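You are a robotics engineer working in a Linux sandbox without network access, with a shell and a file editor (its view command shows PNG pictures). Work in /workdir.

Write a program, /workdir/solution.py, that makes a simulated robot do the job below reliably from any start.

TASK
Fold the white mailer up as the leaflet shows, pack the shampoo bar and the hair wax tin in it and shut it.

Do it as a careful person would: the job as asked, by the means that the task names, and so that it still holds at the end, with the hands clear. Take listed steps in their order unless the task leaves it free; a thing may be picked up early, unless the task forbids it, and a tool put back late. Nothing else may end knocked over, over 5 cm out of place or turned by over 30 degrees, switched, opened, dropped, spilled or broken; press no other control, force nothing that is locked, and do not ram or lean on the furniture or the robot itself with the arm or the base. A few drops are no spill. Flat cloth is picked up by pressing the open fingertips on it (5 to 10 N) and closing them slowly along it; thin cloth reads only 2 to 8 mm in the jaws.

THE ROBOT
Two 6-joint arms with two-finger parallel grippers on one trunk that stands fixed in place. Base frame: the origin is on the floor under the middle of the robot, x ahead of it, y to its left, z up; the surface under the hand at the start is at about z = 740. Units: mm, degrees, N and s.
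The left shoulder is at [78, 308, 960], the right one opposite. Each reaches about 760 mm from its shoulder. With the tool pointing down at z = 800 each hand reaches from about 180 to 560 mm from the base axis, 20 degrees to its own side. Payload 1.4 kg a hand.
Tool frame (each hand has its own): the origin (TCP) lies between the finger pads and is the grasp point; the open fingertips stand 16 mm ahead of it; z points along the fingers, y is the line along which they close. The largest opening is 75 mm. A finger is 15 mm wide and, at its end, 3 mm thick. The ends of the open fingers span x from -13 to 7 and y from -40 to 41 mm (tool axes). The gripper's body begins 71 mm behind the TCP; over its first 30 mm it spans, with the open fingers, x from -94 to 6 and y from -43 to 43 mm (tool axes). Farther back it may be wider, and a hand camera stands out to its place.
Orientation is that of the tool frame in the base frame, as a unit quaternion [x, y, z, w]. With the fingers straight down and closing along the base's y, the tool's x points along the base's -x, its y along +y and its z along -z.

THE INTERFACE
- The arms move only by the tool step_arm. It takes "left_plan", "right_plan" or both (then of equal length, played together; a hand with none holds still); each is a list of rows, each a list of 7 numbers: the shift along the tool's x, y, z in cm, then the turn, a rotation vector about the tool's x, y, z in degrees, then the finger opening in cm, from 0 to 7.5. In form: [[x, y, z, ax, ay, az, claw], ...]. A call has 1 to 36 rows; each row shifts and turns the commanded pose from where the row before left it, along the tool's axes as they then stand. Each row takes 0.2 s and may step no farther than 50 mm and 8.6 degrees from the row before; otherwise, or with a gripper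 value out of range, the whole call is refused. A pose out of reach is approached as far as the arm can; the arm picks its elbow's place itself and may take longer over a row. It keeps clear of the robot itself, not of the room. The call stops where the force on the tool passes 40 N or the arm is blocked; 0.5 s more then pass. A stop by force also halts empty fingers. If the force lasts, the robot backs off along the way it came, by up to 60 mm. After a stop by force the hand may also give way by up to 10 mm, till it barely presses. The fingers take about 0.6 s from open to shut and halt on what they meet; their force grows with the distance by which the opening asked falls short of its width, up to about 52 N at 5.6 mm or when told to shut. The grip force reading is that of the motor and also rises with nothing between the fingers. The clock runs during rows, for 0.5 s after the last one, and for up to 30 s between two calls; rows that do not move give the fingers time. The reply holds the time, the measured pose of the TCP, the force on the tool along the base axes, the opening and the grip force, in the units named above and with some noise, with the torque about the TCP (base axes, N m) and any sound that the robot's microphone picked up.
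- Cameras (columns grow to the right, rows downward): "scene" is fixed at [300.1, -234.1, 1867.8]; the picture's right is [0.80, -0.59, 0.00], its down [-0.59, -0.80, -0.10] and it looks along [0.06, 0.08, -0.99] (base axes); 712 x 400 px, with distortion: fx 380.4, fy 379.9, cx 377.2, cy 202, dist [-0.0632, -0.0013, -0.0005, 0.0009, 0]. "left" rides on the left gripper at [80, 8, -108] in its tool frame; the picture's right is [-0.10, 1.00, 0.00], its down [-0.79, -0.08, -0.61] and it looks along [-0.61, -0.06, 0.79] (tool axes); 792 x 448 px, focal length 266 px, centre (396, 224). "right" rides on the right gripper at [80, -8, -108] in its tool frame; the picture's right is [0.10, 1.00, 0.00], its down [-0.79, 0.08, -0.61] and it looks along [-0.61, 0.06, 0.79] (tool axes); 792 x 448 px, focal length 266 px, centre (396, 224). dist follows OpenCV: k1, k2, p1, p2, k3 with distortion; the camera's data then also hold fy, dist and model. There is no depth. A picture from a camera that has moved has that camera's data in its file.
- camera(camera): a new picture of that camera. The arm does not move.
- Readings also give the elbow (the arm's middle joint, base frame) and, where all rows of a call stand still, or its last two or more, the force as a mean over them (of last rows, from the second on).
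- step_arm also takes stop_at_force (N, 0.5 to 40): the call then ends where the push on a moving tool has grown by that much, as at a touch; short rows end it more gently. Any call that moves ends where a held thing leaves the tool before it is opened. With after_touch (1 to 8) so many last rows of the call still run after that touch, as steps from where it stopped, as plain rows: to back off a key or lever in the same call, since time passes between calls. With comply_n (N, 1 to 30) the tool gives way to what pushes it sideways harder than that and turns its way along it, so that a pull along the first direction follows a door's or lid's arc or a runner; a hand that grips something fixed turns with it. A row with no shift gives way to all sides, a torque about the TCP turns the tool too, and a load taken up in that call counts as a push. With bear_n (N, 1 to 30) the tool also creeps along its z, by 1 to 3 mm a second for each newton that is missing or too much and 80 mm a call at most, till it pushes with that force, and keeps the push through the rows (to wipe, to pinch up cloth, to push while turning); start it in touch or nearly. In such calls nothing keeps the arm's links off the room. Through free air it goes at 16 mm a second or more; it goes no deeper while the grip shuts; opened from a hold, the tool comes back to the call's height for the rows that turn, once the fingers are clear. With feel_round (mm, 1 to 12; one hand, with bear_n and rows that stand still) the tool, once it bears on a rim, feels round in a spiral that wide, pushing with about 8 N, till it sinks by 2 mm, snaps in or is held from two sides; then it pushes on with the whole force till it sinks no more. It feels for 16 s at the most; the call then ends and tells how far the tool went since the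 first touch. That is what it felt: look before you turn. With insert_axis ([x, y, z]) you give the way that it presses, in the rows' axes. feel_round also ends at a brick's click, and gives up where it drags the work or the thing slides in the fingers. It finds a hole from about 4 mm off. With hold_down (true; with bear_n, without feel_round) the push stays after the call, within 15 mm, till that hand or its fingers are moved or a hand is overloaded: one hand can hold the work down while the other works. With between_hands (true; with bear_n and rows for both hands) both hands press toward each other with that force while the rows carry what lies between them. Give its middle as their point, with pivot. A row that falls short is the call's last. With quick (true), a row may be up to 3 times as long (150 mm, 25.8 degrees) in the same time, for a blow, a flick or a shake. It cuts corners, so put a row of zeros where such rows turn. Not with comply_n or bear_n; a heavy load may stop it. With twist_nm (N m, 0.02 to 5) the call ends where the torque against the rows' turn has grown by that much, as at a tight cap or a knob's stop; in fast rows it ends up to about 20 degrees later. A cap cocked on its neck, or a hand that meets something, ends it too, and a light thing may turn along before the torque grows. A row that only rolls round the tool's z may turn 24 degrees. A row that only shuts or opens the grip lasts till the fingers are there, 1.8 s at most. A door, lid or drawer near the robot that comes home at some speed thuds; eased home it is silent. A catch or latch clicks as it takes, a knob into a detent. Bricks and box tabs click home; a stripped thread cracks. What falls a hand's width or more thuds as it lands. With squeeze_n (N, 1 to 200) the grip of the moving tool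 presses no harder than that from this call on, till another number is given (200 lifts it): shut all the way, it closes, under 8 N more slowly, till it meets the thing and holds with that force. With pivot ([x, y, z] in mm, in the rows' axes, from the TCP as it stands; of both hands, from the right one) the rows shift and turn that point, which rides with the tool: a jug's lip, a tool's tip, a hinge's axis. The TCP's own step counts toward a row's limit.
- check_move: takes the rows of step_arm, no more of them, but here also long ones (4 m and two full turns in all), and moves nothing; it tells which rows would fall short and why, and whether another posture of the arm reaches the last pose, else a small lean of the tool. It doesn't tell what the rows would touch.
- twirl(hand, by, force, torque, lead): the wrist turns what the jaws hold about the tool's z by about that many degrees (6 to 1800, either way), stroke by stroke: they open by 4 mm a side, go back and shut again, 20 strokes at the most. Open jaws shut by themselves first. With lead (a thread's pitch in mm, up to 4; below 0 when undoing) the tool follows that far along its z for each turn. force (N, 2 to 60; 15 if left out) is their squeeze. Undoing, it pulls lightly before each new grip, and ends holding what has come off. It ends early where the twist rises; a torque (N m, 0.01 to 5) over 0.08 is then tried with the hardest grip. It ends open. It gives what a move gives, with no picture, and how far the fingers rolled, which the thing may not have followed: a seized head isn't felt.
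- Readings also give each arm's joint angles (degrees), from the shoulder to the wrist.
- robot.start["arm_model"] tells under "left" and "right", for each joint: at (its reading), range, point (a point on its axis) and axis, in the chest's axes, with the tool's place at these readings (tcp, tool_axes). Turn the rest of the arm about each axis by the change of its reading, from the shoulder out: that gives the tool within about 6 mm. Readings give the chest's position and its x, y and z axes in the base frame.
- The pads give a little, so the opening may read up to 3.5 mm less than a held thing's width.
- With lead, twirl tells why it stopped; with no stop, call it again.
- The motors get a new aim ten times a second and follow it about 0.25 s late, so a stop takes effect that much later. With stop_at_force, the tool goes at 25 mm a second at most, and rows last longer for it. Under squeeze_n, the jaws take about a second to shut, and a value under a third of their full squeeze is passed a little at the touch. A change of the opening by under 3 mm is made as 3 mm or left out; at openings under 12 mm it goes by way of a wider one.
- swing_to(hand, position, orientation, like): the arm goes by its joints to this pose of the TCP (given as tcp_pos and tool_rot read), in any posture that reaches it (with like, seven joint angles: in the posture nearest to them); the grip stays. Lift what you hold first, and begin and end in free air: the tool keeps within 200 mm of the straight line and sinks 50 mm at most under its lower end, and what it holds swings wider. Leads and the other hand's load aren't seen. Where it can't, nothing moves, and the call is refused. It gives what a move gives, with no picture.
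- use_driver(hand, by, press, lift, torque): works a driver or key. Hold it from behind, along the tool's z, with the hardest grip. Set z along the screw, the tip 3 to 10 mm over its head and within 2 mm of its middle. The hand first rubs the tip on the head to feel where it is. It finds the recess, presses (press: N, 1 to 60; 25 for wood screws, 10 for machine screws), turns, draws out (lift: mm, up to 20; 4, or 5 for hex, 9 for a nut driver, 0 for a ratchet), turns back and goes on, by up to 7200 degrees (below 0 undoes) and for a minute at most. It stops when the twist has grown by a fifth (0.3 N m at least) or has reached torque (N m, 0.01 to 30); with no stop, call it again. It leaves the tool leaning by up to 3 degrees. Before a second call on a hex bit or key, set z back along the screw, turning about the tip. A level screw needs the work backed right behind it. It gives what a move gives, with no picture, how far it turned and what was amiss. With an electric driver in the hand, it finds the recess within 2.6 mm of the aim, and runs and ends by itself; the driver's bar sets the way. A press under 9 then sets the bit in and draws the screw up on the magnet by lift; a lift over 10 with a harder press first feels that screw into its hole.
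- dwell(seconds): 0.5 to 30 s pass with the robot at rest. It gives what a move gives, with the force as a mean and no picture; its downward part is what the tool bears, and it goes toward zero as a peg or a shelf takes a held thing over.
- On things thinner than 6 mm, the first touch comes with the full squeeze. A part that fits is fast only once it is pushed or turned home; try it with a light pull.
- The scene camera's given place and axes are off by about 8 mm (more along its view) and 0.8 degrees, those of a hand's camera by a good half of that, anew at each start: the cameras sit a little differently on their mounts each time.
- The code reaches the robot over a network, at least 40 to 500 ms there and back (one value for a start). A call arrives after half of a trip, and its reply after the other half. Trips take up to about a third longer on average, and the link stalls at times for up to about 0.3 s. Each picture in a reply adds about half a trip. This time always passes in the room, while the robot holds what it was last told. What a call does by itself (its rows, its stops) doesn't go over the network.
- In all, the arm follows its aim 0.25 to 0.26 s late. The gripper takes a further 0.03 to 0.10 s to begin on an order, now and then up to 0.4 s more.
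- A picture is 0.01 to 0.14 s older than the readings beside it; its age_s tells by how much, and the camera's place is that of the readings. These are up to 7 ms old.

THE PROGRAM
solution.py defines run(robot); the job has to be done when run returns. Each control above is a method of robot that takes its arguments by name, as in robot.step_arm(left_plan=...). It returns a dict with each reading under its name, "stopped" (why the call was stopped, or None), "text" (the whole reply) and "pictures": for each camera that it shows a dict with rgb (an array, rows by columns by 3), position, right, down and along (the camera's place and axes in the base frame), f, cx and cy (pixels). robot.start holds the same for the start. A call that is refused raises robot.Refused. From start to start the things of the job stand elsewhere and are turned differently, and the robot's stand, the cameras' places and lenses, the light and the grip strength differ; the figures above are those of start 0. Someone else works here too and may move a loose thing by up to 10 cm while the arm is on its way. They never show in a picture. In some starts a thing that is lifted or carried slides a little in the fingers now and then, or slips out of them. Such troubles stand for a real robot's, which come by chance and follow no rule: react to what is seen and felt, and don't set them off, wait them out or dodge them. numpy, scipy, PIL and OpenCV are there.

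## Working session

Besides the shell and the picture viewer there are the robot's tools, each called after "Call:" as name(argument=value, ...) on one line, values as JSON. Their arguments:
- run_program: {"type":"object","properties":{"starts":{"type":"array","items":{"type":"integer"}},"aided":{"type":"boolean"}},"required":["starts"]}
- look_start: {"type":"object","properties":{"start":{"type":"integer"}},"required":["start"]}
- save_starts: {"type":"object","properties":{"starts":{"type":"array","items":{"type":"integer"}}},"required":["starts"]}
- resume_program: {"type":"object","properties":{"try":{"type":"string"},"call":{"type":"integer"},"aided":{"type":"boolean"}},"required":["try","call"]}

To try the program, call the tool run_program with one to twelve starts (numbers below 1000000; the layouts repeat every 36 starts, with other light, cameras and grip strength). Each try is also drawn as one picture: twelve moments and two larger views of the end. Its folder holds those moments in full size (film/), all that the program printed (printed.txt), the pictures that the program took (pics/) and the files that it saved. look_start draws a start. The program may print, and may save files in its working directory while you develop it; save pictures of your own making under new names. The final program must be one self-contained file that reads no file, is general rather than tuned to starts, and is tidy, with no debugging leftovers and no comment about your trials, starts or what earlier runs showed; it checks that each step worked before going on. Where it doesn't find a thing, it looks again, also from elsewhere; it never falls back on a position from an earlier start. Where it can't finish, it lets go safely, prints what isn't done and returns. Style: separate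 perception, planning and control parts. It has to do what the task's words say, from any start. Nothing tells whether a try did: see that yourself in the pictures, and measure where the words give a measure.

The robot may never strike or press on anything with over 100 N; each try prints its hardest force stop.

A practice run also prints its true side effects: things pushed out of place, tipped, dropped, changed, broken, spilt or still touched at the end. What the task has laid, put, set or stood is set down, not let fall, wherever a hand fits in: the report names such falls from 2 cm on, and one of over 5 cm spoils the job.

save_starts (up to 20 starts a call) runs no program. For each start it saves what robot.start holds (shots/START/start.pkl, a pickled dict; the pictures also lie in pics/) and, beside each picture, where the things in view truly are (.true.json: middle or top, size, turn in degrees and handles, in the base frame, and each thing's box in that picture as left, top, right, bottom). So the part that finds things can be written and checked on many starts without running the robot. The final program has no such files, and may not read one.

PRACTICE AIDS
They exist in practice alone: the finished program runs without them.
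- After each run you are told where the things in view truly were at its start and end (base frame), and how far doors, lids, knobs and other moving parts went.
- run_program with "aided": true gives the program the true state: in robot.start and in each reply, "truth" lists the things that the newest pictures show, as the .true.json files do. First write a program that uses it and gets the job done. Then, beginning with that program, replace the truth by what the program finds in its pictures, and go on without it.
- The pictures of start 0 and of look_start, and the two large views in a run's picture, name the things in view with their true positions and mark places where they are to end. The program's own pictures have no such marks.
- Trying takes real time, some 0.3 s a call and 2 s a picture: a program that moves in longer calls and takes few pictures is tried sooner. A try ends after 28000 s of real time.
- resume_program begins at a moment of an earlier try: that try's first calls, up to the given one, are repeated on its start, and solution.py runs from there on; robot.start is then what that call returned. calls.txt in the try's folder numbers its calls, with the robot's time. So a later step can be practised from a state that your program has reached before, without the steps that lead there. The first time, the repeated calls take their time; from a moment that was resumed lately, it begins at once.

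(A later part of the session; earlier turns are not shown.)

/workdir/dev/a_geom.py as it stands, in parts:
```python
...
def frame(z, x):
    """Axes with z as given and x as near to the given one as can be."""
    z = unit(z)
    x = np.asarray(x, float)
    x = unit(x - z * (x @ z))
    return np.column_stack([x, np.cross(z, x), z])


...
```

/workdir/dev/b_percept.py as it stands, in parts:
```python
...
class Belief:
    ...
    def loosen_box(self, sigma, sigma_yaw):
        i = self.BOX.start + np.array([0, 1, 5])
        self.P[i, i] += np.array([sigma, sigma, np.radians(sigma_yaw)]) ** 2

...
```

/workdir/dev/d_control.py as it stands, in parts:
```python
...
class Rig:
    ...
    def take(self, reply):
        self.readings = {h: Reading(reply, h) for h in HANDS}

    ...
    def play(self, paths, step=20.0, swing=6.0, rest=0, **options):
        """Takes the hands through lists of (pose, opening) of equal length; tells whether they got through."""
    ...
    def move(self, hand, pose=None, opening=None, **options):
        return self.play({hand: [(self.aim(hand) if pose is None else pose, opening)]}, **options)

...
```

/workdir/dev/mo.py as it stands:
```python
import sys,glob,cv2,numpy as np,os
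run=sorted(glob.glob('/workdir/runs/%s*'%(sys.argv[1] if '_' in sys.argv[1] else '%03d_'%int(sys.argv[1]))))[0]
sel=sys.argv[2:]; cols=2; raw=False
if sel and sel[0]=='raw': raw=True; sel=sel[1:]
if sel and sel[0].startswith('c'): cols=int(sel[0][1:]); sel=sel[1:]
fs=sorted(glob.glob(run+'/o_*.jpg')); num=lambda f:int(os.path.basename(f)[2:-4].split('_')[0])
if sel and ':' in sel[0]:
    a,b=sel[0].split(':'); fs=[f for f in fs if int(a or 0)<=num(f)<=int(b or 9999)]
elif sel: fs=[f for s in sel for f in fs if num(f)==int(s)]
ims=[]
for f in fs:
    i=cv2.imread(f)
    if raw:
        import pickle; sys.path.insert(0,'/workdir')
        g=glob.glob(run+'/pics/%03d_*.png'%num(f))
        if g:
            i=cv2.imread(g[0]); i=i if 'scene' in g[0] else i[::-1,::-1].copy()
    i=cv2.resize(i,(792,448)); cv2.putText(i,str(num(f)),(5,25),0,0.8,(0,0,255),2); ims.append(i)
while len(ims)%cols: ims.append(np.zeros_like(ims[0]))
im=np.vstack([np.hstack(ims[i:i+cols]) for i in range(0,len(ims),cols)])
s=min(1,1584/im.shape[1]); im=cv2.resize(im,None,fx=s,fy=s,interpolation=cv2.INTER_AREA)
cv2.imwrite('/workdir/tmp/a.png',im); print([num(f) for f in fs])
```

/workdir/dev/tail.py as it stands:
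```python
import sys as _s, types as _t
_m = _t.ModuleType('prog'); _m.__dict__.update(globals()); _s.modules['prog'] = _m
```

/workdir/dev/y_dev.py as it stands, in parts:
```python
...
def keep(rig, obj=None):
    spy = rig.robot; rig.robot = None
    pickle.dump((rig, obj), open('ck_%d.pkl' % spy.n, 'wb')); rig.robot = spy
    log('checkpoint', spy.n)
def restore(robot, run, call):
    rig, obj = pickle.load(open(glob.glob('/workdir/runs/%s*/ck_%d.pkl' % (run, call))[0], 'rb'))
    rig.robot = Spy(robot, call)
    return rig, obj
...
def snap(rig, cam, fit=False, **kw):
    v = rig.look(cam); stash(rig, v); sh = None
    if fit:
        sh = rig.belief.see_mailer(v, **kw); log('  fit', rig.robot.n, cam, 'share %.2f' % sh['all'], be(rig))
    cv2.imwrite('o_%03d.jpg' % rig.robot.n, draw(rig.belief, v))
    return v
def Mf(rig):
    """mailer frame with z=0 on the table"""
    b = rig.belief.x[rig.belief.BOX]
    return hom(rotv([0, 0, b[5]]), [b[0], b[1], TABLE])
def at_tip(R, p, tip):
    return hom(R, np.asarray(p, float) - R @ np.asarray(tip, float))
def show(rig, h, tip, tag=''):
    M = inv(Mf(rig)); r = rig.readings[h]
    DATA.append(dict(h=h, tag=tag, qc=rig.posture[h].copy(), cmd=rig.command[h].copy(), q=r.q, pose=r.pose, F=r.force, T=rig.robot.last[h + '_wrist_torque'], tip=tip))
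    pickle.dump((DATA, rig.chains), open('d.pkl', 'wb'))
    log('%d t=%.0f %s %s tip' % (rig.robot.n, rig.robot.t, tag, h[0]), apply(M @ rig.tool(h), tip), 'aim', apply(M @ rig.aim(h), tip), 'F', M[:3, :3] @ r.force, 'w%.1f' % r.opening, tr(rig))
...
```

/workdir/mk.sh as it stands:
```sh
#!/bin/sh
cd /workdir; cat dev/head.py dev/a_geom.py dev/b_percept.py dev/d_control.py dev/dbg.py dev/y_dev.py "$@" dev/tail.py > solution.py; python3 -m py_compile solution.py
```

View /workdir/tmp/a.png

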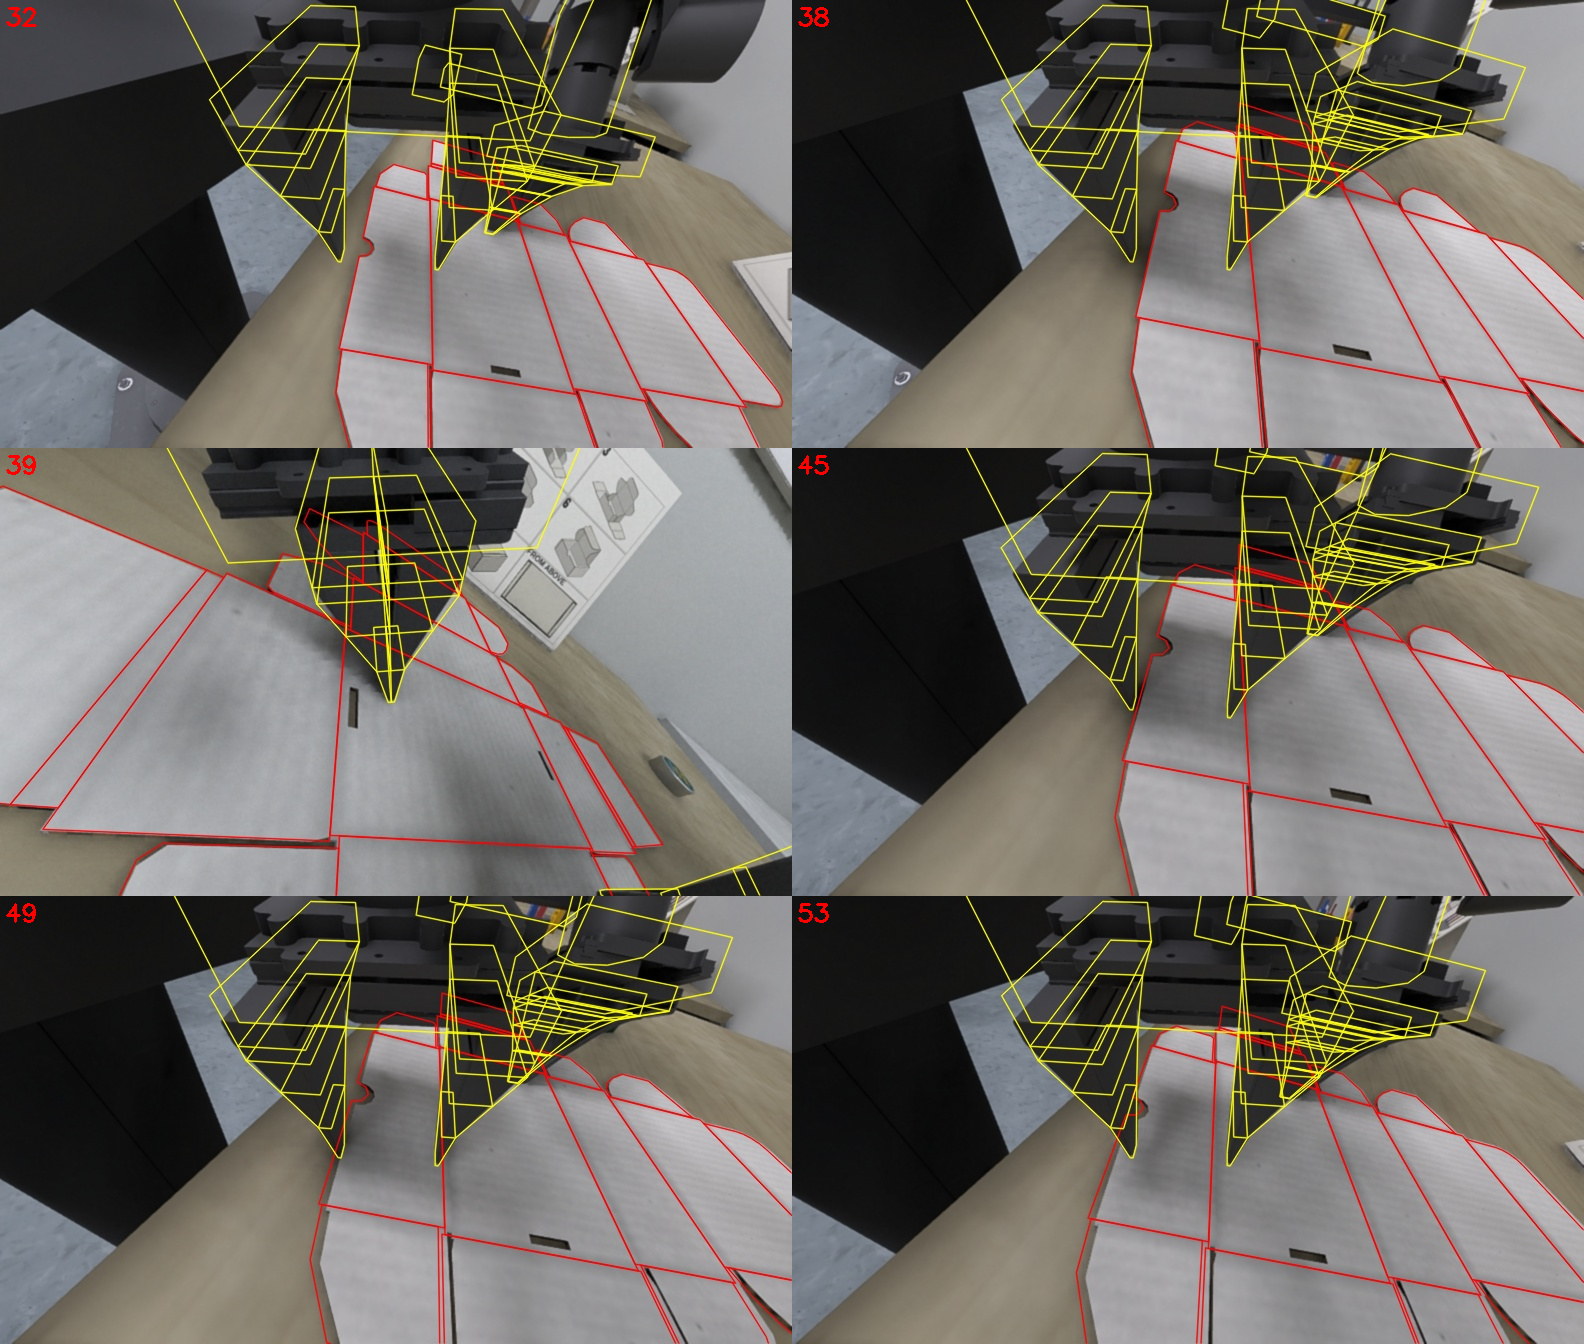

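```bash
cd /workdir && cat > dev/e5.py <<'EOF'
def run(robot):
    rig, _ = restore(robot, '010', 24)
    M = Mf(rig); S = np.sin; C = np.cos; rad = np.radians
    RL = frame([S(rad(30)), 0.1, -C(rad(30))], [0, -1, 0]); tl = [3, 0, 16]
    rig.move('left', M @ at_tip(RL, [0, -20, 80], tl), 0)
    rig.move('left', M @ at_tip(RL, [0, -20, 10], tl), step=10)
    for x, z in ((0, 3), (-3, -3), (-7, -8), (-13, -18), (-19, -28)):
        rig.move('left', M @ at_tip(RL, [x, -22, z], tl), step=5); show(rig, 'left', tl, 'press')
    t = rad(20)
    RR = frame([-S(t), 0.1, -C(t)], [0, -1, 0]); w = 50
    tp = [4, w / 2 * np.sign(RR[0, 1]), 16]
    rig.move('right', M @ at_tip(RR, [220, -22, 60], tp), w)
    rig.belief.loosen_box(5, 2)
    snap(rig, 'right', True, reaches=(20, 15, 10, 6, 4, 3)); snap(rig, 'left', True); M = Mf(rig)
    rig.move('right', M @ at_tip(RR, [216, -22, 10], tp), step=10)
    for z in (5, 2, -1):
        rig.move('right', M @ at_tip(RR, [216, -22, z], tp), step=5); show(rig, 'right', tp, 'down')
    keep(rig)
    for x, z in [(210, 0), (205, 0), (200, 0), (195, 0), (195, 3), (195, 6), (195, 9), (195, 12), (195, 16), (195, 22), (193, 30), (188, 45)]:
        rig.move('right', M @ at_tip(RR, [x, -22, z], tp), step=3); show(rig, 'right', tp, 'push')
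        if (x, z) in ((195, 0), (195, 12), (188, 45)): snap(rig, 'right')
    snap(rig, 'left')
    keep(rig)
EOF
./mk.sh dev/e5.py
```

```text
(no output)
```

Call:
resume_program(try="010_start23", call=24, aided=true)

```text
start 23: the program ran to its end; ended at 63 s after 30 calls; force stops 0; side effects: order box is still touched; order box right inner is still touched; picture: runs/014_start23/film.png
truly, at the start (base frame, mm): white mailer middle [356.0, 61.0, 741.0], turned -75.0 degrees; shampoo bar middle [451.0, 364.0, 750.0], turned 131.0 degrees; white mailer inside top [360.0, 62.0, 743.0], turned -75.0 degrees; hair wax tin middle [496.0, -317.0, 749.0], turned 152.0 degrees; white mailer left inner wall middle [311.0, 236.0, 741.0], turned to -0.0 degrees (shut 90.0, open 0.0); white mailer left wall top middle [319.0, 204.0, 741.0], turned to -0.0 degrees (shut 90.0, open 0.0); white mailer right inner wall middle [402.0, -114.0, 741.0], turned to -0.0 degrees (shut 90.0, open 0.0); white mailer left outer wall middle [328.0, 171.0, 741.0], turned to -0.0 degrees (shut 90.0, open 0.0)
truly, at the end (base frame, mm): white mailer middle [358.0, 58.0, 741.0], turned -75.0 degrees; shampoo bar middle [451.0, 364.0, 750.0], turned 131.0 degrees; white mailer inside top [362.0, 59.0, 743.0], turned -75.0 degrees; hair wax tin middle [496.0, -317.0, 749.0], turned 152.0 degrees; white mailer right inner wall middle [403.0, -113.0, 767.0], turned to 8.4 degrees (shut 90.0, open 0.0); white mailer front wall middle [279.0, 37.0, 742.0], turned to 0.0 degrees (shut 90.0, open 0.0); white mailer right wall top middle [395.0, -84.0, 752.0], turned to 9.0 degrees (shut 90.0, open 0.0); white mailer right outer wall middle [387.0,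 -52.0, 746.0], turned to 9.1 degrees (shut 90.0, open 0.0); white mailer back wall middle [437.0, 79.0, 741.0], turned to -0.0 degrees (shut 90.0, open 0.0); white mailer left outer wall middle [329.0, 168.0, 742.0], turned to 0.0 degrees (shut 90.0, open 0.0); white mailer left front ear middle [254.0, 136.0, 742.0], turned to 0.0 degrees (shut 90.0, open 0.0); white mailer right front ear middle [306.0, -62.0, 742.0], turned to 0.0 degrees (shut 90.0, open 0.0); white mailer left back ear middle [410.0, 177.0, 742.0], turned to 0.0 degrees (shut 90.0, open 0.0); white mailer left wall top middle [320.0, 201.0, 742.0], turned to -0.0 degrees (shut 90.0, open 0.0); white mailer right back ear middle [462.0, -21.0, 742.0], turned to 0.0 degrees (shut 90.0, open 0.0); white mailer left inner wall middle [312.0, 233.0, 742.0], turned to -0.0 degrees (shut 90.0, open 0.0)
truly, parts that move: white mailer left inner wall turns from 90 (shut) to 0 (open) degrees: -0 at the start, -0 to -0 on the way, -0 at the end; white mailer left wall top turns from 90 (shut) to 0 (open) degrees: -0 at the start, -0 to -0 on the way, -0 at the end; white mailer right inner wall turns from 90 (shut) to 0 (open) degrees: -0 at the start, -0 to 8.4 on the way, 8.4 at the end; white mailer left outer wall turns from 90 (shut) to 0 (open) degrees: -0 at the start, -0 to -0 on the way, 0 at the end; white mailer left back ear turns from 90 (shut) to 0 (open) degrees: 0 at the start, 0 to 0 on the way, 0 at the end; white mailer left front ear turns from 90 (shut) to 0 (open) degrees: -0 at the start, -0 to -0 on the way, 0 at the end; white mailer left lid wing turns from 90 (shut) to 0 (open) degrees: 0 at the start, 0 to 0 on the way, 0 at the end; white mailer right wall top turns from 90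 (shut) to 0 (open) degrees: -0 at the start, -0 to 9 on the way, 9 at the end
```

```bash
cd /workdir && cat runs/014*/log.txt; python3 dev/mo.py 14 c2 38:
```

```text
27 t=37 press l tip [  2.8 -23.5   4.4] aim [ -0. -22.   3.] F [0.1 0.7 2.3] w0.0 T[356.0, 61.0, 742.0, -75.0, 0] 
28 t=38 press l tip [  4.4 -22.4   3.9] aim [ -3. -22.  -3.] F [ 0.4 -0.8  4.8] w0.0 T[357.0, 59.0, 741.0, -75.0, 0] 
29 t=39 press l tip [  4.1 -22.2   3.3] aim [ -7. -22.  -8.] F [-1.  -0.9  8.3] w0.0 T[357.0, 59.0, 741.0, -75.0, 0] 
30 t=40 press l tip [  4.2 -22.2   2.9] aim [-13. -22. -18.] F [-4.6 -1.8 13. ] w0.0 T[357.0, 59.0, 741.0, -75.0, 0] 
31 t=41 press l tip [  5.  -21.8   2.3] aim [-19. -22. -28.] F [-5.2 -1.6 15.9] w0.0 T[358.0, 58.0, 741.0, -75.0, 0] 
  fit 33 right share 0.98 B[356.1 58.8 741.4 yaw -75.0 tilt 0.1] 
  fit 34 left share 0.99 B[357.2 57.3 741.4 yaw -75.2 tilt 0.1] 
36 t=48 down r tip [216.2 -23.6   5.7] aim [216. -22.   5.] F [ 0.5 -1.6  0.5] w49.9 T[358.0, 58.0, 741.0, -75.0, 0] 
37 t=48 down r tip [216.  -22.2   2.6] aim [216. -22.   2.] F [ 0.1 -2.3  2.8] w49.9 T[358.0, 58.0, 741.0, -75.0, 0] 
38 t=49 down r tip [216.3 -22.7  -0.1] aim [216. -22.  -1.] F [ 0.3 -0.2  2.7] w49.9 T[358.0, 58.0, 741.0, -75.0, 0] 
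checkpoint 38
39 t=50 push r tip [215.6 -22.7   0.4] aim [210. -22.  -0.] F [2.6 3.  2.3] w50.2 T[358.0, 58.0, 741.0, -75.0, 0] 
40 t=51 push r tip [215.2 -22.5   0.4] aim [205. -22.  -0.] F [4.9 0.8 3.2] w50.2 T[358.0, 58.0, 741.0, -75.0, 0] 
41 t=52 push r tip [214.9 -22.7   0.4] aim [200. -22.  -0.] F [ 4.1 -0.4  3.3] w50.2 T[358.0, 58.0, 741.0, -75.0, 0] 
42 t=53 push r tip [208.3 -22.9   0.5] aim [195. -22.  -0.] F [3.7 0.2 2.5] w50.2 T[358.0, 58.0, 741.0, -75.0, 0] 
44 t=55 push r tip [208.3 -22.9   0.7] aim [195. -22.   3.] F [ 3.1  0.1 -0.2] w50.2 T[358.0, 58.0, 741.0, -75.0, 0] 
45 t=56 push r tip [208.3 -22.9   1. ] aim [195. -22.   6.] F [ 2.8  2.  -0.9] w50.2 T[358.0, 58.0, 741.0, -75.0, 0] 
46 t=56 push r tip [208.2 -22.8   4. ] aim [195. -22.   9.] F [ 3.2  0.7 -1. ] w50.2 T[358.0, 58.0, 741.0, -75.0, 0] outerR=1
47 t=57 push r tip [208.3 -22.7   6.7] aim [195. -22.  12.] F [ 2.9  1.2 -1.6] w50.2 T[358.0, 58.0, 741.0, -75.0, 0] topR=1 outerR=2
49 t=58 push r tip [208.3 -22.7   9.9] aim [195. -22.  16.] F [ 3.1 -1.  -1.3] w50.2 T[358.0, 58.0, 741.0, -75.0, 0] innerR=1 topR=1 outerR=3
50 t=59 push r tip [207.8 -22.7  14.2] aim [195. -22.  22.] F [ 3.5 -0.7 -1.2] w50.2 T[358.0, 58.0, 741.0, -75.0, 0] innerR=2 topR=2 outerR=4
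51 t=61 push r tip [206.1 -22.8  22.7] aim [193. -22.  30.] F [ 2.9  0.2 -1.4] w50.2 T[358.0, 58.0, 741.0, -75.0, 0] innerR=4 topR=5 outerR=6
52 t=62 push r tip [201.5 -22.8  38.8] aim [188. -22.  45.] F [ 2.7  3.5 -1.5] w50.2 T[358.0, 58.0, 741.0, -75.0, 0] innerR=8 topR=9 outerR=9
checkpoint 54
[43, 48, 53, 54]
```

View /workdir/tmp/a.png

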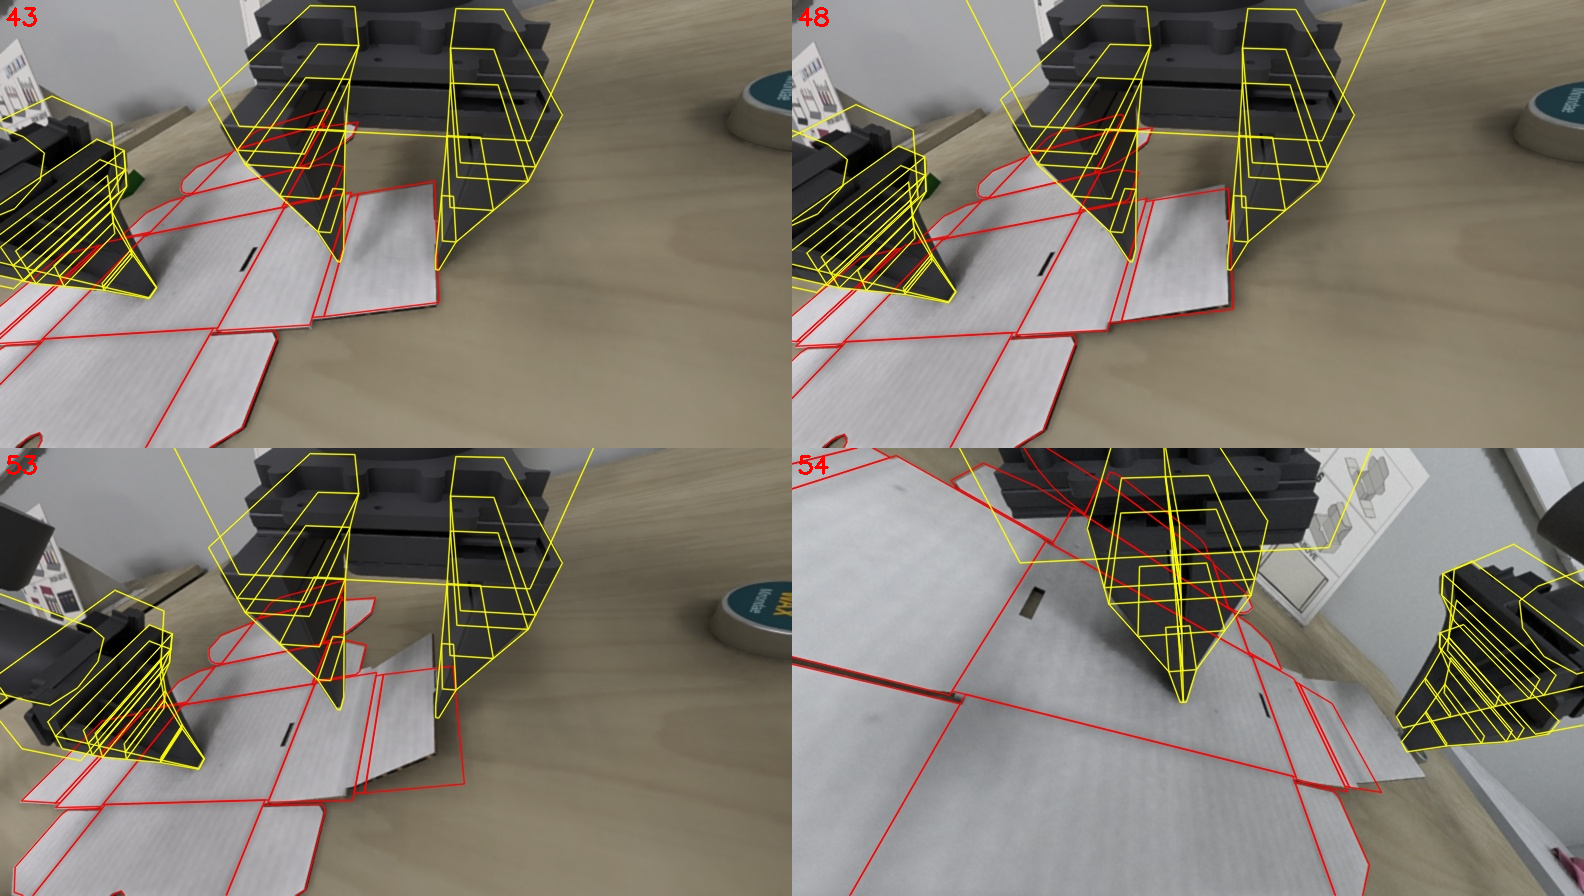

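```bash
cd /workdir && cat > dev/e5.py <<'EOF'
def run(robot):
    rig, _ = restore(robot, '010', 24)
    M = Mf(rig); S = np.sin; C = np.cos; rad = np.radians
    RL = frame([S(rad(35)), 0.1, -C(rad(35))], [0, -1, 0]); tl = [3, 0, 16]
    rig.move('left', M @ at_tip(RL, [-65, -20, 80], tl), 0)
    rig.move('left', M @ at_tip(RL, [-65, -20, 10], tl), step=10)
    rig.play({'left': [(M @ at_tip(RL, [x - 65, -22, z], tl), 0) for x, z in ((0, 3), (-3, -3), (-7, -8), (-13, -18), (-19, -26))]}, step=3); show(rig, 'left', tl, 'press')
    Rr = lambda t: frame([-S(rad(t)), 0.1, -C(rad(t))], [0, -1, 0]); RR = Rr(25)
    tp = [4, 0, 16]
    rig.move('right', M @ at_tip(RR, [220, -22, 60], tp), 0)
    rig.belief.loosen_box(5, 2)
    snap(rig, 'right', True, reaches=(20, 15, 10, 6, 4, 3)); snap(rig, 'left', True); M = Mf(rig)
    rig.move('right', M @ at_tip(RR, [217, -22, 10], tp), step=10)
    for z in (5, 2, 0):
        rig.move('right', M @ at_tip(RR, [217, -22, z], tp), step=5); show(rig, 'right', tp, 'down')
    for x, z in [(208, 1), (200, 2), (195, 3), (195, 6), (195, 9), (195, 12), (195, 16), (195, 22), (193, 30), (188, 45)]:
        rig.move('right', M @ at_tip(RR, [x, -22, z], tp), step=3); show(rig, 'right', tp, 'push')
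    keep(rig)
    for x, z, t in [(175, 55, 35), (155, 62, 45), (135, 58, 45), (120, 50, 45), (110, 42, 45), (130, 25, 45), (150, 15, 45), (110, 40, 45), (98, 42, 45), (86, 42, 45), (110, 35, 45), (140, 20, 45), (86, 42, 45), (70, 42, 45), (110, 35, 45), (130, 20, 45), (70, 42, 45), (55, 38, 45), (110, 35, 45)]:
        rig.move('right', M @ at_tip(Rr(t), [x, -22, z], tp), step=6); show(rig, 'right', tp, 'fold')
        if x in (135, 86, 55): snap(rig, 'left')
    for s in (2, 5, 15):
        rig.take(rig.robot.dwell(seconds=s)); show(rig, 'right', tp, 'wait')
    snap(rig, 'left')
    keep(rig)
EOF
./mk.sh dev/e5.py
```

```text
(no output)
```

Call:
resume_program(try="010_start23", call=24, aided=true)

```text
start 23: the program ran to its end; ended at 115 s after 47 calls; force stops 0; side effects: order box is still touched; picture: runs/015_start23/film.png
truly, at the start (base frame, mm): white mailer middle [356.0, 61.0, 741.0], turned -75.0 degrees; shampoo bar middle [451.0, 364.0, 750.0], turned 131.0 degrees; white mailer inside top [360.0, 62.0, 743.0], turned -75.0 degrees; hair wax tin middle [496.0, -317.0, 749.0], turned 152.0 degrees; white mailer left inner wall middle [311.0, 236.0, 741.0], turned to -0.0 degrees (shut 90.0, open 0.0); white mailer left wall top middle [319.0, 204.0, 741.0], turned to -0.0 degrees (shut 90.0, open 0.0); white mailer right inner wall middle [402.0, -114.0, 741.0], turned to -0.0 degrees (shut 90.0, open 0.0); white mailer left outer wall middle [328.0, 171.0, 741.0], turned to -0.0 degrees (shut 90.0, open 0.0)
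truly, at the end (base frame, mm): white mailer middle [358.0, 58.0, 741.0], turned -75.0 degrees; shampoo bar middle [451.0, 364.0, 750.0], turned 131.0 degrees; white mailer inside top [362.0, 59.0, 743.0], turned -75.0 degrees; hair wax tin middle [496.0, -317.0, 749.0], turned 152.0 degrees; white mailer left outer wall middle [329.0, 168.0, 742.0], turned to 0.0 degrees (shut 90.0, open 0.0); white mailer right outer wall middle [388.0, -52.0, 741.0], turned to -0.0 degrees (shut 90.0, open 0.0); white mailer right wall top middle [396.0, -85.0, 742.0], turned to 1.0 degrees (shut 90.0, open 0.0); white mailer left front ear middle [254.0, 136.0, 742.0], turned to 0.0 degrees (shut 90.0, open 0.0); white mailer left wall top middle [320.0, 201.0, 742.0], turned to -0.0 degrees (shut 90.0, open 0.0); white mailer right front ear middle [307.0, -62.0, 742.0], turned to 0.0 degrees (shut 90.0, open 0.0); white mailer right inner wall middle [405.0, -117.0, 743.0], turned to 1.1 degrees (shut 90.0, open 0.0); white mailer front wall middle [279.0, 37.0, 742.0], turned to 0.0 degrees (shut 90.0, open 0.0); white mailer left back ear middle [410.0, 178.0, 742.0], turned to 0.0 degrees (shut 90.0, open 0.0); white mailer left inner wall middle [312.0, 233.0, 742.0], turned to -0.0 degrees (shut 90.0, open 0.0); white mailer right back ear middle [462.0, -20.0, 742.0], turned to 0.0 degrees (shut 90.0, open 0.0); white mailer back wall middle [438.0, 79.0, 742.0], turned to -0.0 degrees (shut 90.0, open 0.0)
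truly, parts that move: white mailer left inner wall turns from 90 (shut) to 0 (open) degrees: -0 at the start, -0 to -0 on the way, -0 at the end; white mailer left wall top turns from 90 (shut) to 0 (open) degrees: -0 at the start, -0 to -0 on the way, -0 at the end; white mailer right inner wall turns from 90 (shut) to 0 (open) degrees: -0 at the start, -0 to 2 on the way, 1.1 at the end; white mailer left outer wall turns from 90 (shut) to 0 (open) degrees: -0 at the start, -0 to -0 on the way, 0 at the end; white mailer left back ear turns from 90 (shut) to 0 (open) degrees: 0 at the start, 0 to 0 on the way, 0 at the end; white mailer left front ear turns from 90 (shut) to 0 (open) degrees: -0 at the start, -0 to -0 on the way, 0 at the end; white mailer left lid wing turns from 90 (shut) to 0 (open) degrees: 0 at the start, 0 to 0 on the way, 0 at the end; white mailer right wall top turns from 90 (shut) to 0 (open) degrees: -0 at the start, -0 to 2.3 on the way, 1 at the end
```

```bash
cd /workdir && cat runs/015*/log.txt | sed 's/T\[[^]]*\]//' ; python3 dev/mo.py 15 c2 38:
```

```text
27 t=39 press l tip [-62.3 -23.8   1.5] aim [-84. -22. -26.] F [-4.8 -2.2 16.7] w0.0  
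  fit 29 right share 0.99 B[355.6 59.3 741.4 yaw -75.0 tilt 0.1] 
  fit 30 left share 0.94 B[357.1 57.7 741.4 yaw -75.3 tilt 0.1] 
32 t=46 down r tip [217.4 -20.4   6.5] aim [217. -22.   5.] F [2.  0.9 3.1] w0.0  
33 t=46 down r tip [217.6 -21.6   3.1] aim [217. -22.   2.] F [1.4 0.6 0.8] w0.0  
34 t=47 down r tip [218.1 -21.7   0.5] aim [217. -22.  -0.] F [-0.2  0.5  1. ] w0.0  
35 t=48 push r tip [210.8 -21.8   0.2] aim [208. -22.   1.] F [ 0.2  1.4 -0.3] w0.0  
36 t=50 push r tip [210.1 -21.9   0.3] aim [200. -22.   2.] F [3.8 1.2 1.6] w0.0  
37 t=51 push r tip [209.5 -21.9   0.3] aim [195. -22.   3.] F [5.5 0.9 2.1] w0.0  
38 t=52 push r tip [209.6 -22.    0.4] aim [195. -22.   6.] F [4.6 2.8 0.6] w0.0  
39 t=53 push r tip [209.6 -21.9   1. ] aim [195. -22.   9.] F [ 4.7  2.2 -1.2] w0.0  
40 t=54 push r tip [209.6 -21.7   4.4] aim [195. -22.  12.] F [ 4.2  2.5 -2.1] w0.0  outerR=1
41 t=55 push r tip [209.7 -21.8   7.1] aim [195. -22.  16.] F [ 3.2  1.  -3.7] w0.0  innerR=1 topR=1 outerR=2
42 t=56 push r tip [209.2 -21.9  13.3] aim [195. -22.  22.] F [ 3.4  0.  -0.7] w0.0  innerR=2 topR=2 outerR=4
43 t=57 push r tip [197.  -24.4  24. ] aim [193. -22.  30.] F [-0.1  0.9 -0.4] w0.0  innerR=1 topR=1
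44 t=59 push r tip [190.3 -24.9  38.1] aim [188. -22.  45.] F [1.5 1.6 0. ] w0.0  innerR=1 topR=1
checkpoint 44
45 t=60 fold r tip [174.7 -21.8  53.8] aim [175. -22.  55.] F [-0.1 -5.2 -0.3] w0.0  innerR=1 topR=1
46 t=62 fold r tip [154.1 -21.4  63.3] aim [155. -22.  62.] F [-1.5  0.7 -0.6] w0.0  innerR=1 topR=1
47 t=63 fold r tip [135.9 -21.3  57.8] aim [135. -22.  58.] F [ 1.2 -3.1  1.8] w0.0  topR=1 innerR=1
49 t=64 fold r tip [120.3 -21.   51.9] aim [120. -22.  50.] F [0.1 0.5 0.6] w0.0  topR=1 innerR=1
50 t=66 fold r tip [109.5 -22.1  43.4] aim [110. -22.  42.] F [ 0.9 -0.4  0.8] w0.0  topR=1 innerR=1
51 t=67 fold r tip [129.  -22.   24.6] aim [130. -22.  25.] F [-1.8 -2.1  1.9] w0.0  topR=1 innerR=1
52 t=68 fold r tip [148.7 -21.4  14.8] aim [150. -22.  15.] F [ 0.2  2.7 -0.3] w0.0  topR=1 innerR=1
53 t=71 fold r tip [108.9 -23.1  36.5] aim [110. -22.  40.] F [ 2.5  4.  -2.6] w0.0  topR=1 innerR=1
54 t=72 fold r tip [ 96.7 -22.4  38.6] aim [ 98. -22.  42.] F [ 2.7 -0.4  1.4] w0.0  topR=1 innerR=1
55 t=73 fold r tip [ 85.  -21.7  39.7] aim [ 86. -22.  42.] F [-0.2  2.1 -1. ] w0.0  topR=1 innerR=1
57 t=75 fold r tip [107.3 -22.1  34.3] aim [110. -22.  35.] F [-1.  -1.7 -0.1] w0.0  topR=1 innerR=1
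58 t=77 fold r tip [138.6 -22.8  19. ] aim [140. -22.  20.] F [-0.7 -1.2  1.5] w0.0  topR=1 innerR=1
59 t=79 fold r tip [ 86.2 -23.8  39.1] aim [ 86. -22.  42.] F [ 0.5  1.7 -0.3] w0.0  topR=1 innerR=1
61 t=81 fold r tip [ 69.7 -23.8  38.9] aim [ 70. -22.  42.] F [1.4 0.7 2.7] w0.0  topR=1 innerR=1
62 t=83 fold r tip [107.3 -21.3  36.2] aim [110. -22.  35.] F [-1.  -2.4  0.3] w0.0  topR=1 innerR=1
63 t=84 fold r tip [127.7 -21.5  20.3] aim [130. -22.  20.] F [-0.6 -2.4  1.6] w0.0  topR=1 innerR=1
64 t=87 fold r tip [ 69.  -22.3  41. ] aim [ 70. -22.  42.] F [ 1.   4.8 -3.6] w0.0  topR=1 innerR=1
65 t=88 fold r tip [ 53.3 -20.9  41.2] aim [ 55. -22.  38.] F [1.  1.2 0.2] w0.0  topR=1 innerR=1
67 t=91 fold r tip [107.1 -20.9  33.6] aim [110. -22.  35.] F [-0.7 -6.9  2.2] w0.0  topR=1 innerR=1
68 t=94 wait r tip [107.2 -20.8  33.8] aim [110. -22.  35.] F [-0.4 -1.5  1.1] w0.0  topR=1 innerR=1
69 t=100 wait r tip [107.2 -20.6  33.8] aim [110. -22.  35.] F [-0.9 -1.4  0.4] w0.0  topR=1 innerR=1
70 t=115 wait r tip [107.6 -20.2  33.7] aim [110. -22.  35.] F [-1.1 -2.2  1.5] w0.0  topR=1 innerR=1
checkpoint 71
[48, 56, 60, 66, 71]
```

View /workdir/tmp/a.png

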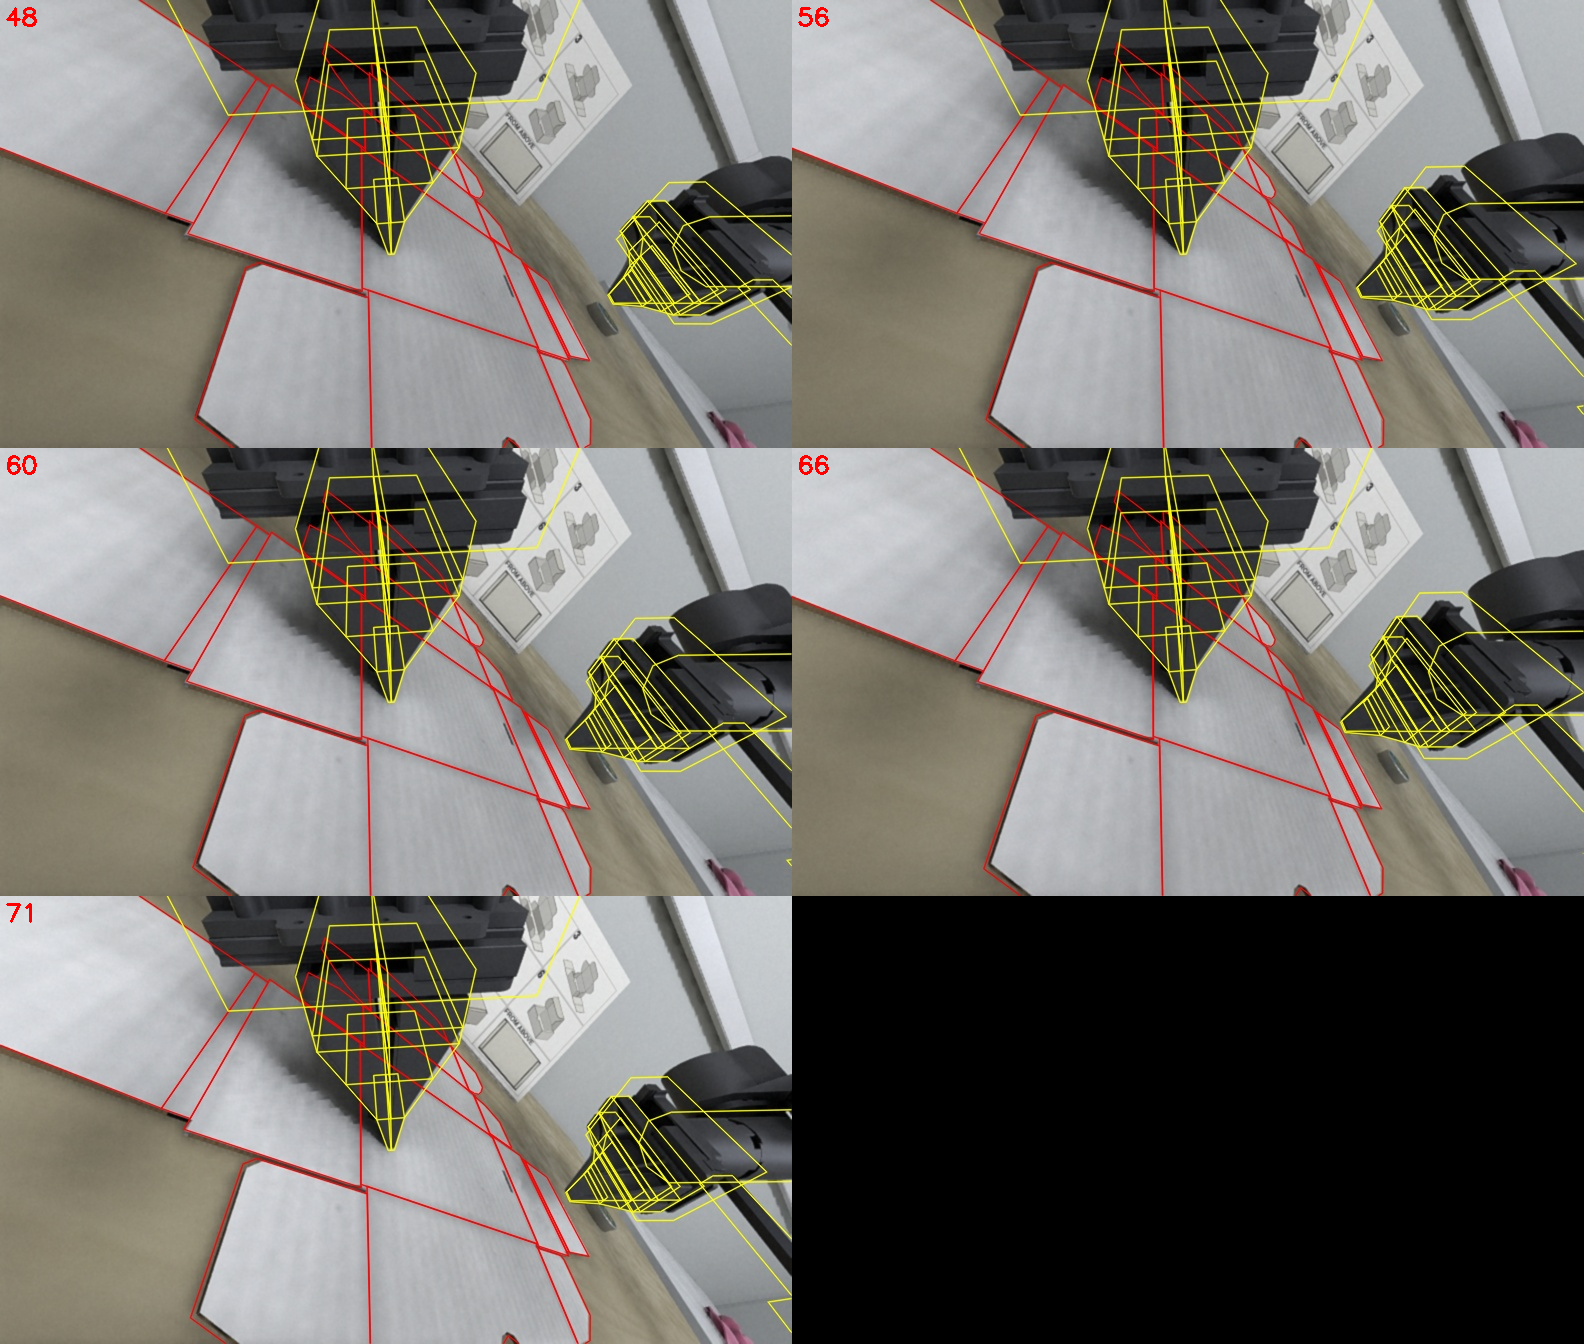

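```bash
cd /workdir && cat > dev/e5.py <<'EOF'
def run(robot):
    rig, _ = restore(robot, '014', 54)
    M = Mf(rig); S = np.sin; C = np.cos; rad = np.radians
    Rr = lambda t: frame([-S(rad(t)), 0.1, -C(rad(t))], [0, -1, 0]); w = 50
    tp = [4, w / 2 * np.sign(Rr(20)[0, 1]), 16]
    for x, z, t in [(180, 52, 35), (168, 58, 45), (150, 62, 50), (135, 58, 50), (120, 50, 50), (110, 42, 50), (130, 25, 50), (150, 15, 50), (110, 40, 50), (98, 42, 50), (86, 42, 50), (110, 35, 50), (140, 20, 50), (86, 42, 50), (70, 42, 50), (110, 35, 50), (130, 20, 50)]:
        rig.move('right', M @ at_tip(Rr(t), [x, -22, z], tp), step=6); show(rig, 'right', tp, 'fold')
        if x in (168, 135, 86, 55): snap(rig, 'left')
    for s in (2, 5, 15):
        rig.take(rig.robot.dwell(seconds=s)); show(rig, 'right', tp, 'wait')
    snap(rig, 'left')
    keep(rig)
EOF
./mk.sh dev/e5.py
```

```text
(no output)
```

Call:
resume_program(try="014_start23", call=54, aided=true)

```text
start 23: the program ran to its end; ended at 113 s after 25 calls; force stops 0; side effects: order box is still touched; order box right inner is still touched; picture: runs/016_start23/film.png
truly, at the start (base frame, mm): white mailer middle [356.0, 61.0, 741.0], turned -75.0 degrees; shampoo bar middle [451.0, 364.0, 750.0], turned 131.0 degrees; white mailer inside top [360.0, 62.0, 743.0], turned -75.0 degrees; hair wax tin middle [496.0, -317.0, 749.0], turned 152.0 degrees; white mailer left inner wall middle [311.0, 236.0, 741.0], turned to -0.0 degrees (shut 90.0, open 0.0); white mailer left wall top middle [319.0, 204.0, 741.0], turned to -0.0 degrees (shut 90.0, open 0.0); white mailer right inner wall middle [402.0, -114.0, 741.0], turned to -0.0 degrees (shut 90.0, open 0.0); white mailer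 left outer wall middle [328.0, 171.0, 741.0], turned to -0.0 degrees (shut 90.0, open 0.0)
truly, at the end (base frame, mm): white mailer middle [358.0, 57.0, 741.0], turned -75.0 degrees; shampoo bar middle [451.0, 364.0, 750.0], turned 131.0 degrees; white mailer inside top [362.0, 58.0, 743.0], turned -75.0 degrees; hair wax tin middle [496.0, -317.0, 749.0], turned 152.0 degrees; white mailer front wall middle [279.0, 36.0, 742.0], turned to 0.0 degrees (shut 90.0, open 0.0); white mailer right inner wall middle [392.0, -71.0, 776.0], turned to 12.0 degrees (shut 90.0, open 0.0); white mailer right outer wall middle [387.0, -53.0, 741.0], turned to -0.0 degrees (shut 90.0, open 0.0); white mailer right wall top middle [395.0, -82.0, 745.0], turned to 99.9 degrees (shut 90.0, open 0.0); white mailer back wall middle [438.0, 78.0, 741.0], turned to -0.0 degrees (shut 90.0, open 0.0); white mailer right front ear middle [306.0, -62.0, 742.0], turned to 0.0 degrees (shut 90.0, open 0.0); white mailer left outer wall middle [329.0, 167.0, 742.0], turned to 0.0 degrees (shut 90.0, open 0.0); white mailer left front ear middle [254.0, 136.0, 742.0], turned to 0.0 degrees (shut 90.0, open 0.0); white mailer right back ear middle [462.0, -21.0, 742.0], turned to 0.0 degrees (shut 90.0, open 0.0); white mailer left back ear middle [410.0, 177.0, 742.0], turned to 0.0 degrees (shut 90.0, open 0.0); white mailer left wall top middle [321.0, 200.0, 742.0], turned to -0.0 degrees (shut 90.0, open 0.0); white mailer left inner wall middle [312.0, 232.0, 742.0], turned to -0.0 degrees (shut 90.0, open 0.0)
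truly, parts that move: white mailer left inner wall turns from 90 (shut) to 0 (open) degrees: -0 at the start, -0 to -0 on the way, -0 at the end; white mailer left wall top turns from 90 (shut) to 0 (open) degrees: -0 at the start, -0 to -0 on the way, -0 at the end; white mailer right inner wall turns from 90 (shut) to 0 (open) degrees: -0 at the start, -0 to 20.7 on the way, 12 at the end; white mailer left outer wall turns from 90 (shut) to 0 (open) degrees: -0 at the start, -0 to -0 on the way, 0 at the end; white mailer left back ear turns from 90 (shut) to 0 (open) degrees: 0 at the start, 0 to 0 on the way, 0 at the end; white mailer left front ear turns from 90 (shut) to 0 (open) degrees: -0 at the start, -0 to -0 on the way, 0 at the end; white mailer left lid wing turns from 90 (shut) to 0 (open) degrees: 0 at the start, 0 to 0 on the way, 0 at the end; white mailer right wall top turns from 90 (shut) to 0 (open) degrees: -0 at the start, -0 to 136.1 on the way, 99.9 at the end
```

```bash
cd /workdir && cat runs/016*/log.txt | sed 's/T\[[^]]*\]//' ; python3 dev/mo.py 16 c3 38:
```

```text
55 t=64 fold r tip [195.9 -22.5  48.2] aim [180. -22.  52.] F [ 0.5 -5.4  2. ] w50.2  innerR=13 topR=14 outerR=10
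56 t=65 fold r tip [177.8 -22.5  57.2] aim [168. -22.  58.] F [ 1.8 -4.4  3.2] w50.2  innerR=21 topR=39 outerR=1
58 t=66 fold r tip [152.2 -22.1  66.5] aim [150. -22.  62.] F [2.8 5.6 1.7] w49.9  innerR=21 topR=64
59 t=68 fold r tip [137.2 -21.2  57.5] aim [135. -22.  58.] F [-0.5 -5.5  2.6] w49.9  innerR=16 topR=75 outerR=9
61 t=69 fold r tip [122.9 -19.   50.4] aim [120. -22.  50.] F [ 2.7 -2.5  1.9] w50.2  innerR=16 topR=94 outerR=9
62 t=70 fold r tip [114.6 -18.9  43.8] aim [110. -22.  42.] F [2.2 1.  1.5] w49.9  innerR=16 topR=109 outerR=7
63 t=72 fold r tip [126.7 -19.1  30.7] aim [130. -22.  25.] F [-1.2 -2.7  3. ] w49.9  innerR=14 topR=113
64 t=73 fold r tip [148.5 -23.8  15.7] aim [150. -22.  15.] F [-2.3 -7.1  2.5] w50.2  innerR=10 topR=78
65 t=76 fold r tip [119.5 -22.7  32.2] aim [110. -22.  40.] F [ 2.9 -3.2  1. ] w50.2  innerR=13 topR=120 outerR=6
66 t=77 fold r tip [103.6 -22.   34.8] aim [ 98. -22.  42.] F [ 1.6  3.7 -1.4] w49.9  innerR=14 outerR=5 topR=130
67 t=78 fold r tip [ 89.4 -21.5  37.2] aim [ 86. -22.  42.] F [ 2.1 -1.2  0.2] w49.9  innerR=15 outerR=5 topR=135
69 t=80 fold r tip [107.3 -21.9  36.8] aim [110. -22.  35.] F [-0.6 -3.7  1.6] w49.9  innerR=13 topR=127
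70 t=82 fold r tip [137.3 -20.7  22.7] aim [140. -22.  20.] F [-2.  -6.6  3.6] w49.9  innerR=10 topR=107
71 t=84 fold r tip [ 89.9 -24.1  36.3] aim [ 86. -22.  42.] F [ 1.5  1.4 -0.5] w49.9  innerR=14 outerR=4 topR=136
73 t=86 fold r tip [ 70.4 -24.5  39.5] aim [ 70. -22.  42.] F [1.7 4.1 0.4] w49.9  innerR=12 outerR=1 topR=127
74 t=88 fold r tip [ 92.8 -23.3  52.4] aim [110. -22.  35.] F [-4.2 -5.7  6.5] w49.6  innerR=12 topR=108
75 t=89 fold r tip [102.6 -23.2  57.2] aim [130. -22.  20.] F [-4.8 -4.4 11. ] w49.0  innerR=12 topR=100
76 t=92 wait r tip [102.6 -23.2  57.2] aim [130. -22.  20.] F [-4.1 -3.8  9.8] w49.0  innerR=12 topR=100
77 t=98 wait r tip [102.6 -23.1  57.3] aim [130. -22.  20.] F [-4.6 -3.4 10.7] w49.0  innerR=12 topR=100
78 t=113 wait r tip [102.8 -22.9  57.3] aim [130. -22.  20.] F [-3.9 -3.4 10.2] w49.0  innerR=12 topR=100
checkpoint 79
[57, 60, 68, 72, 79]
```

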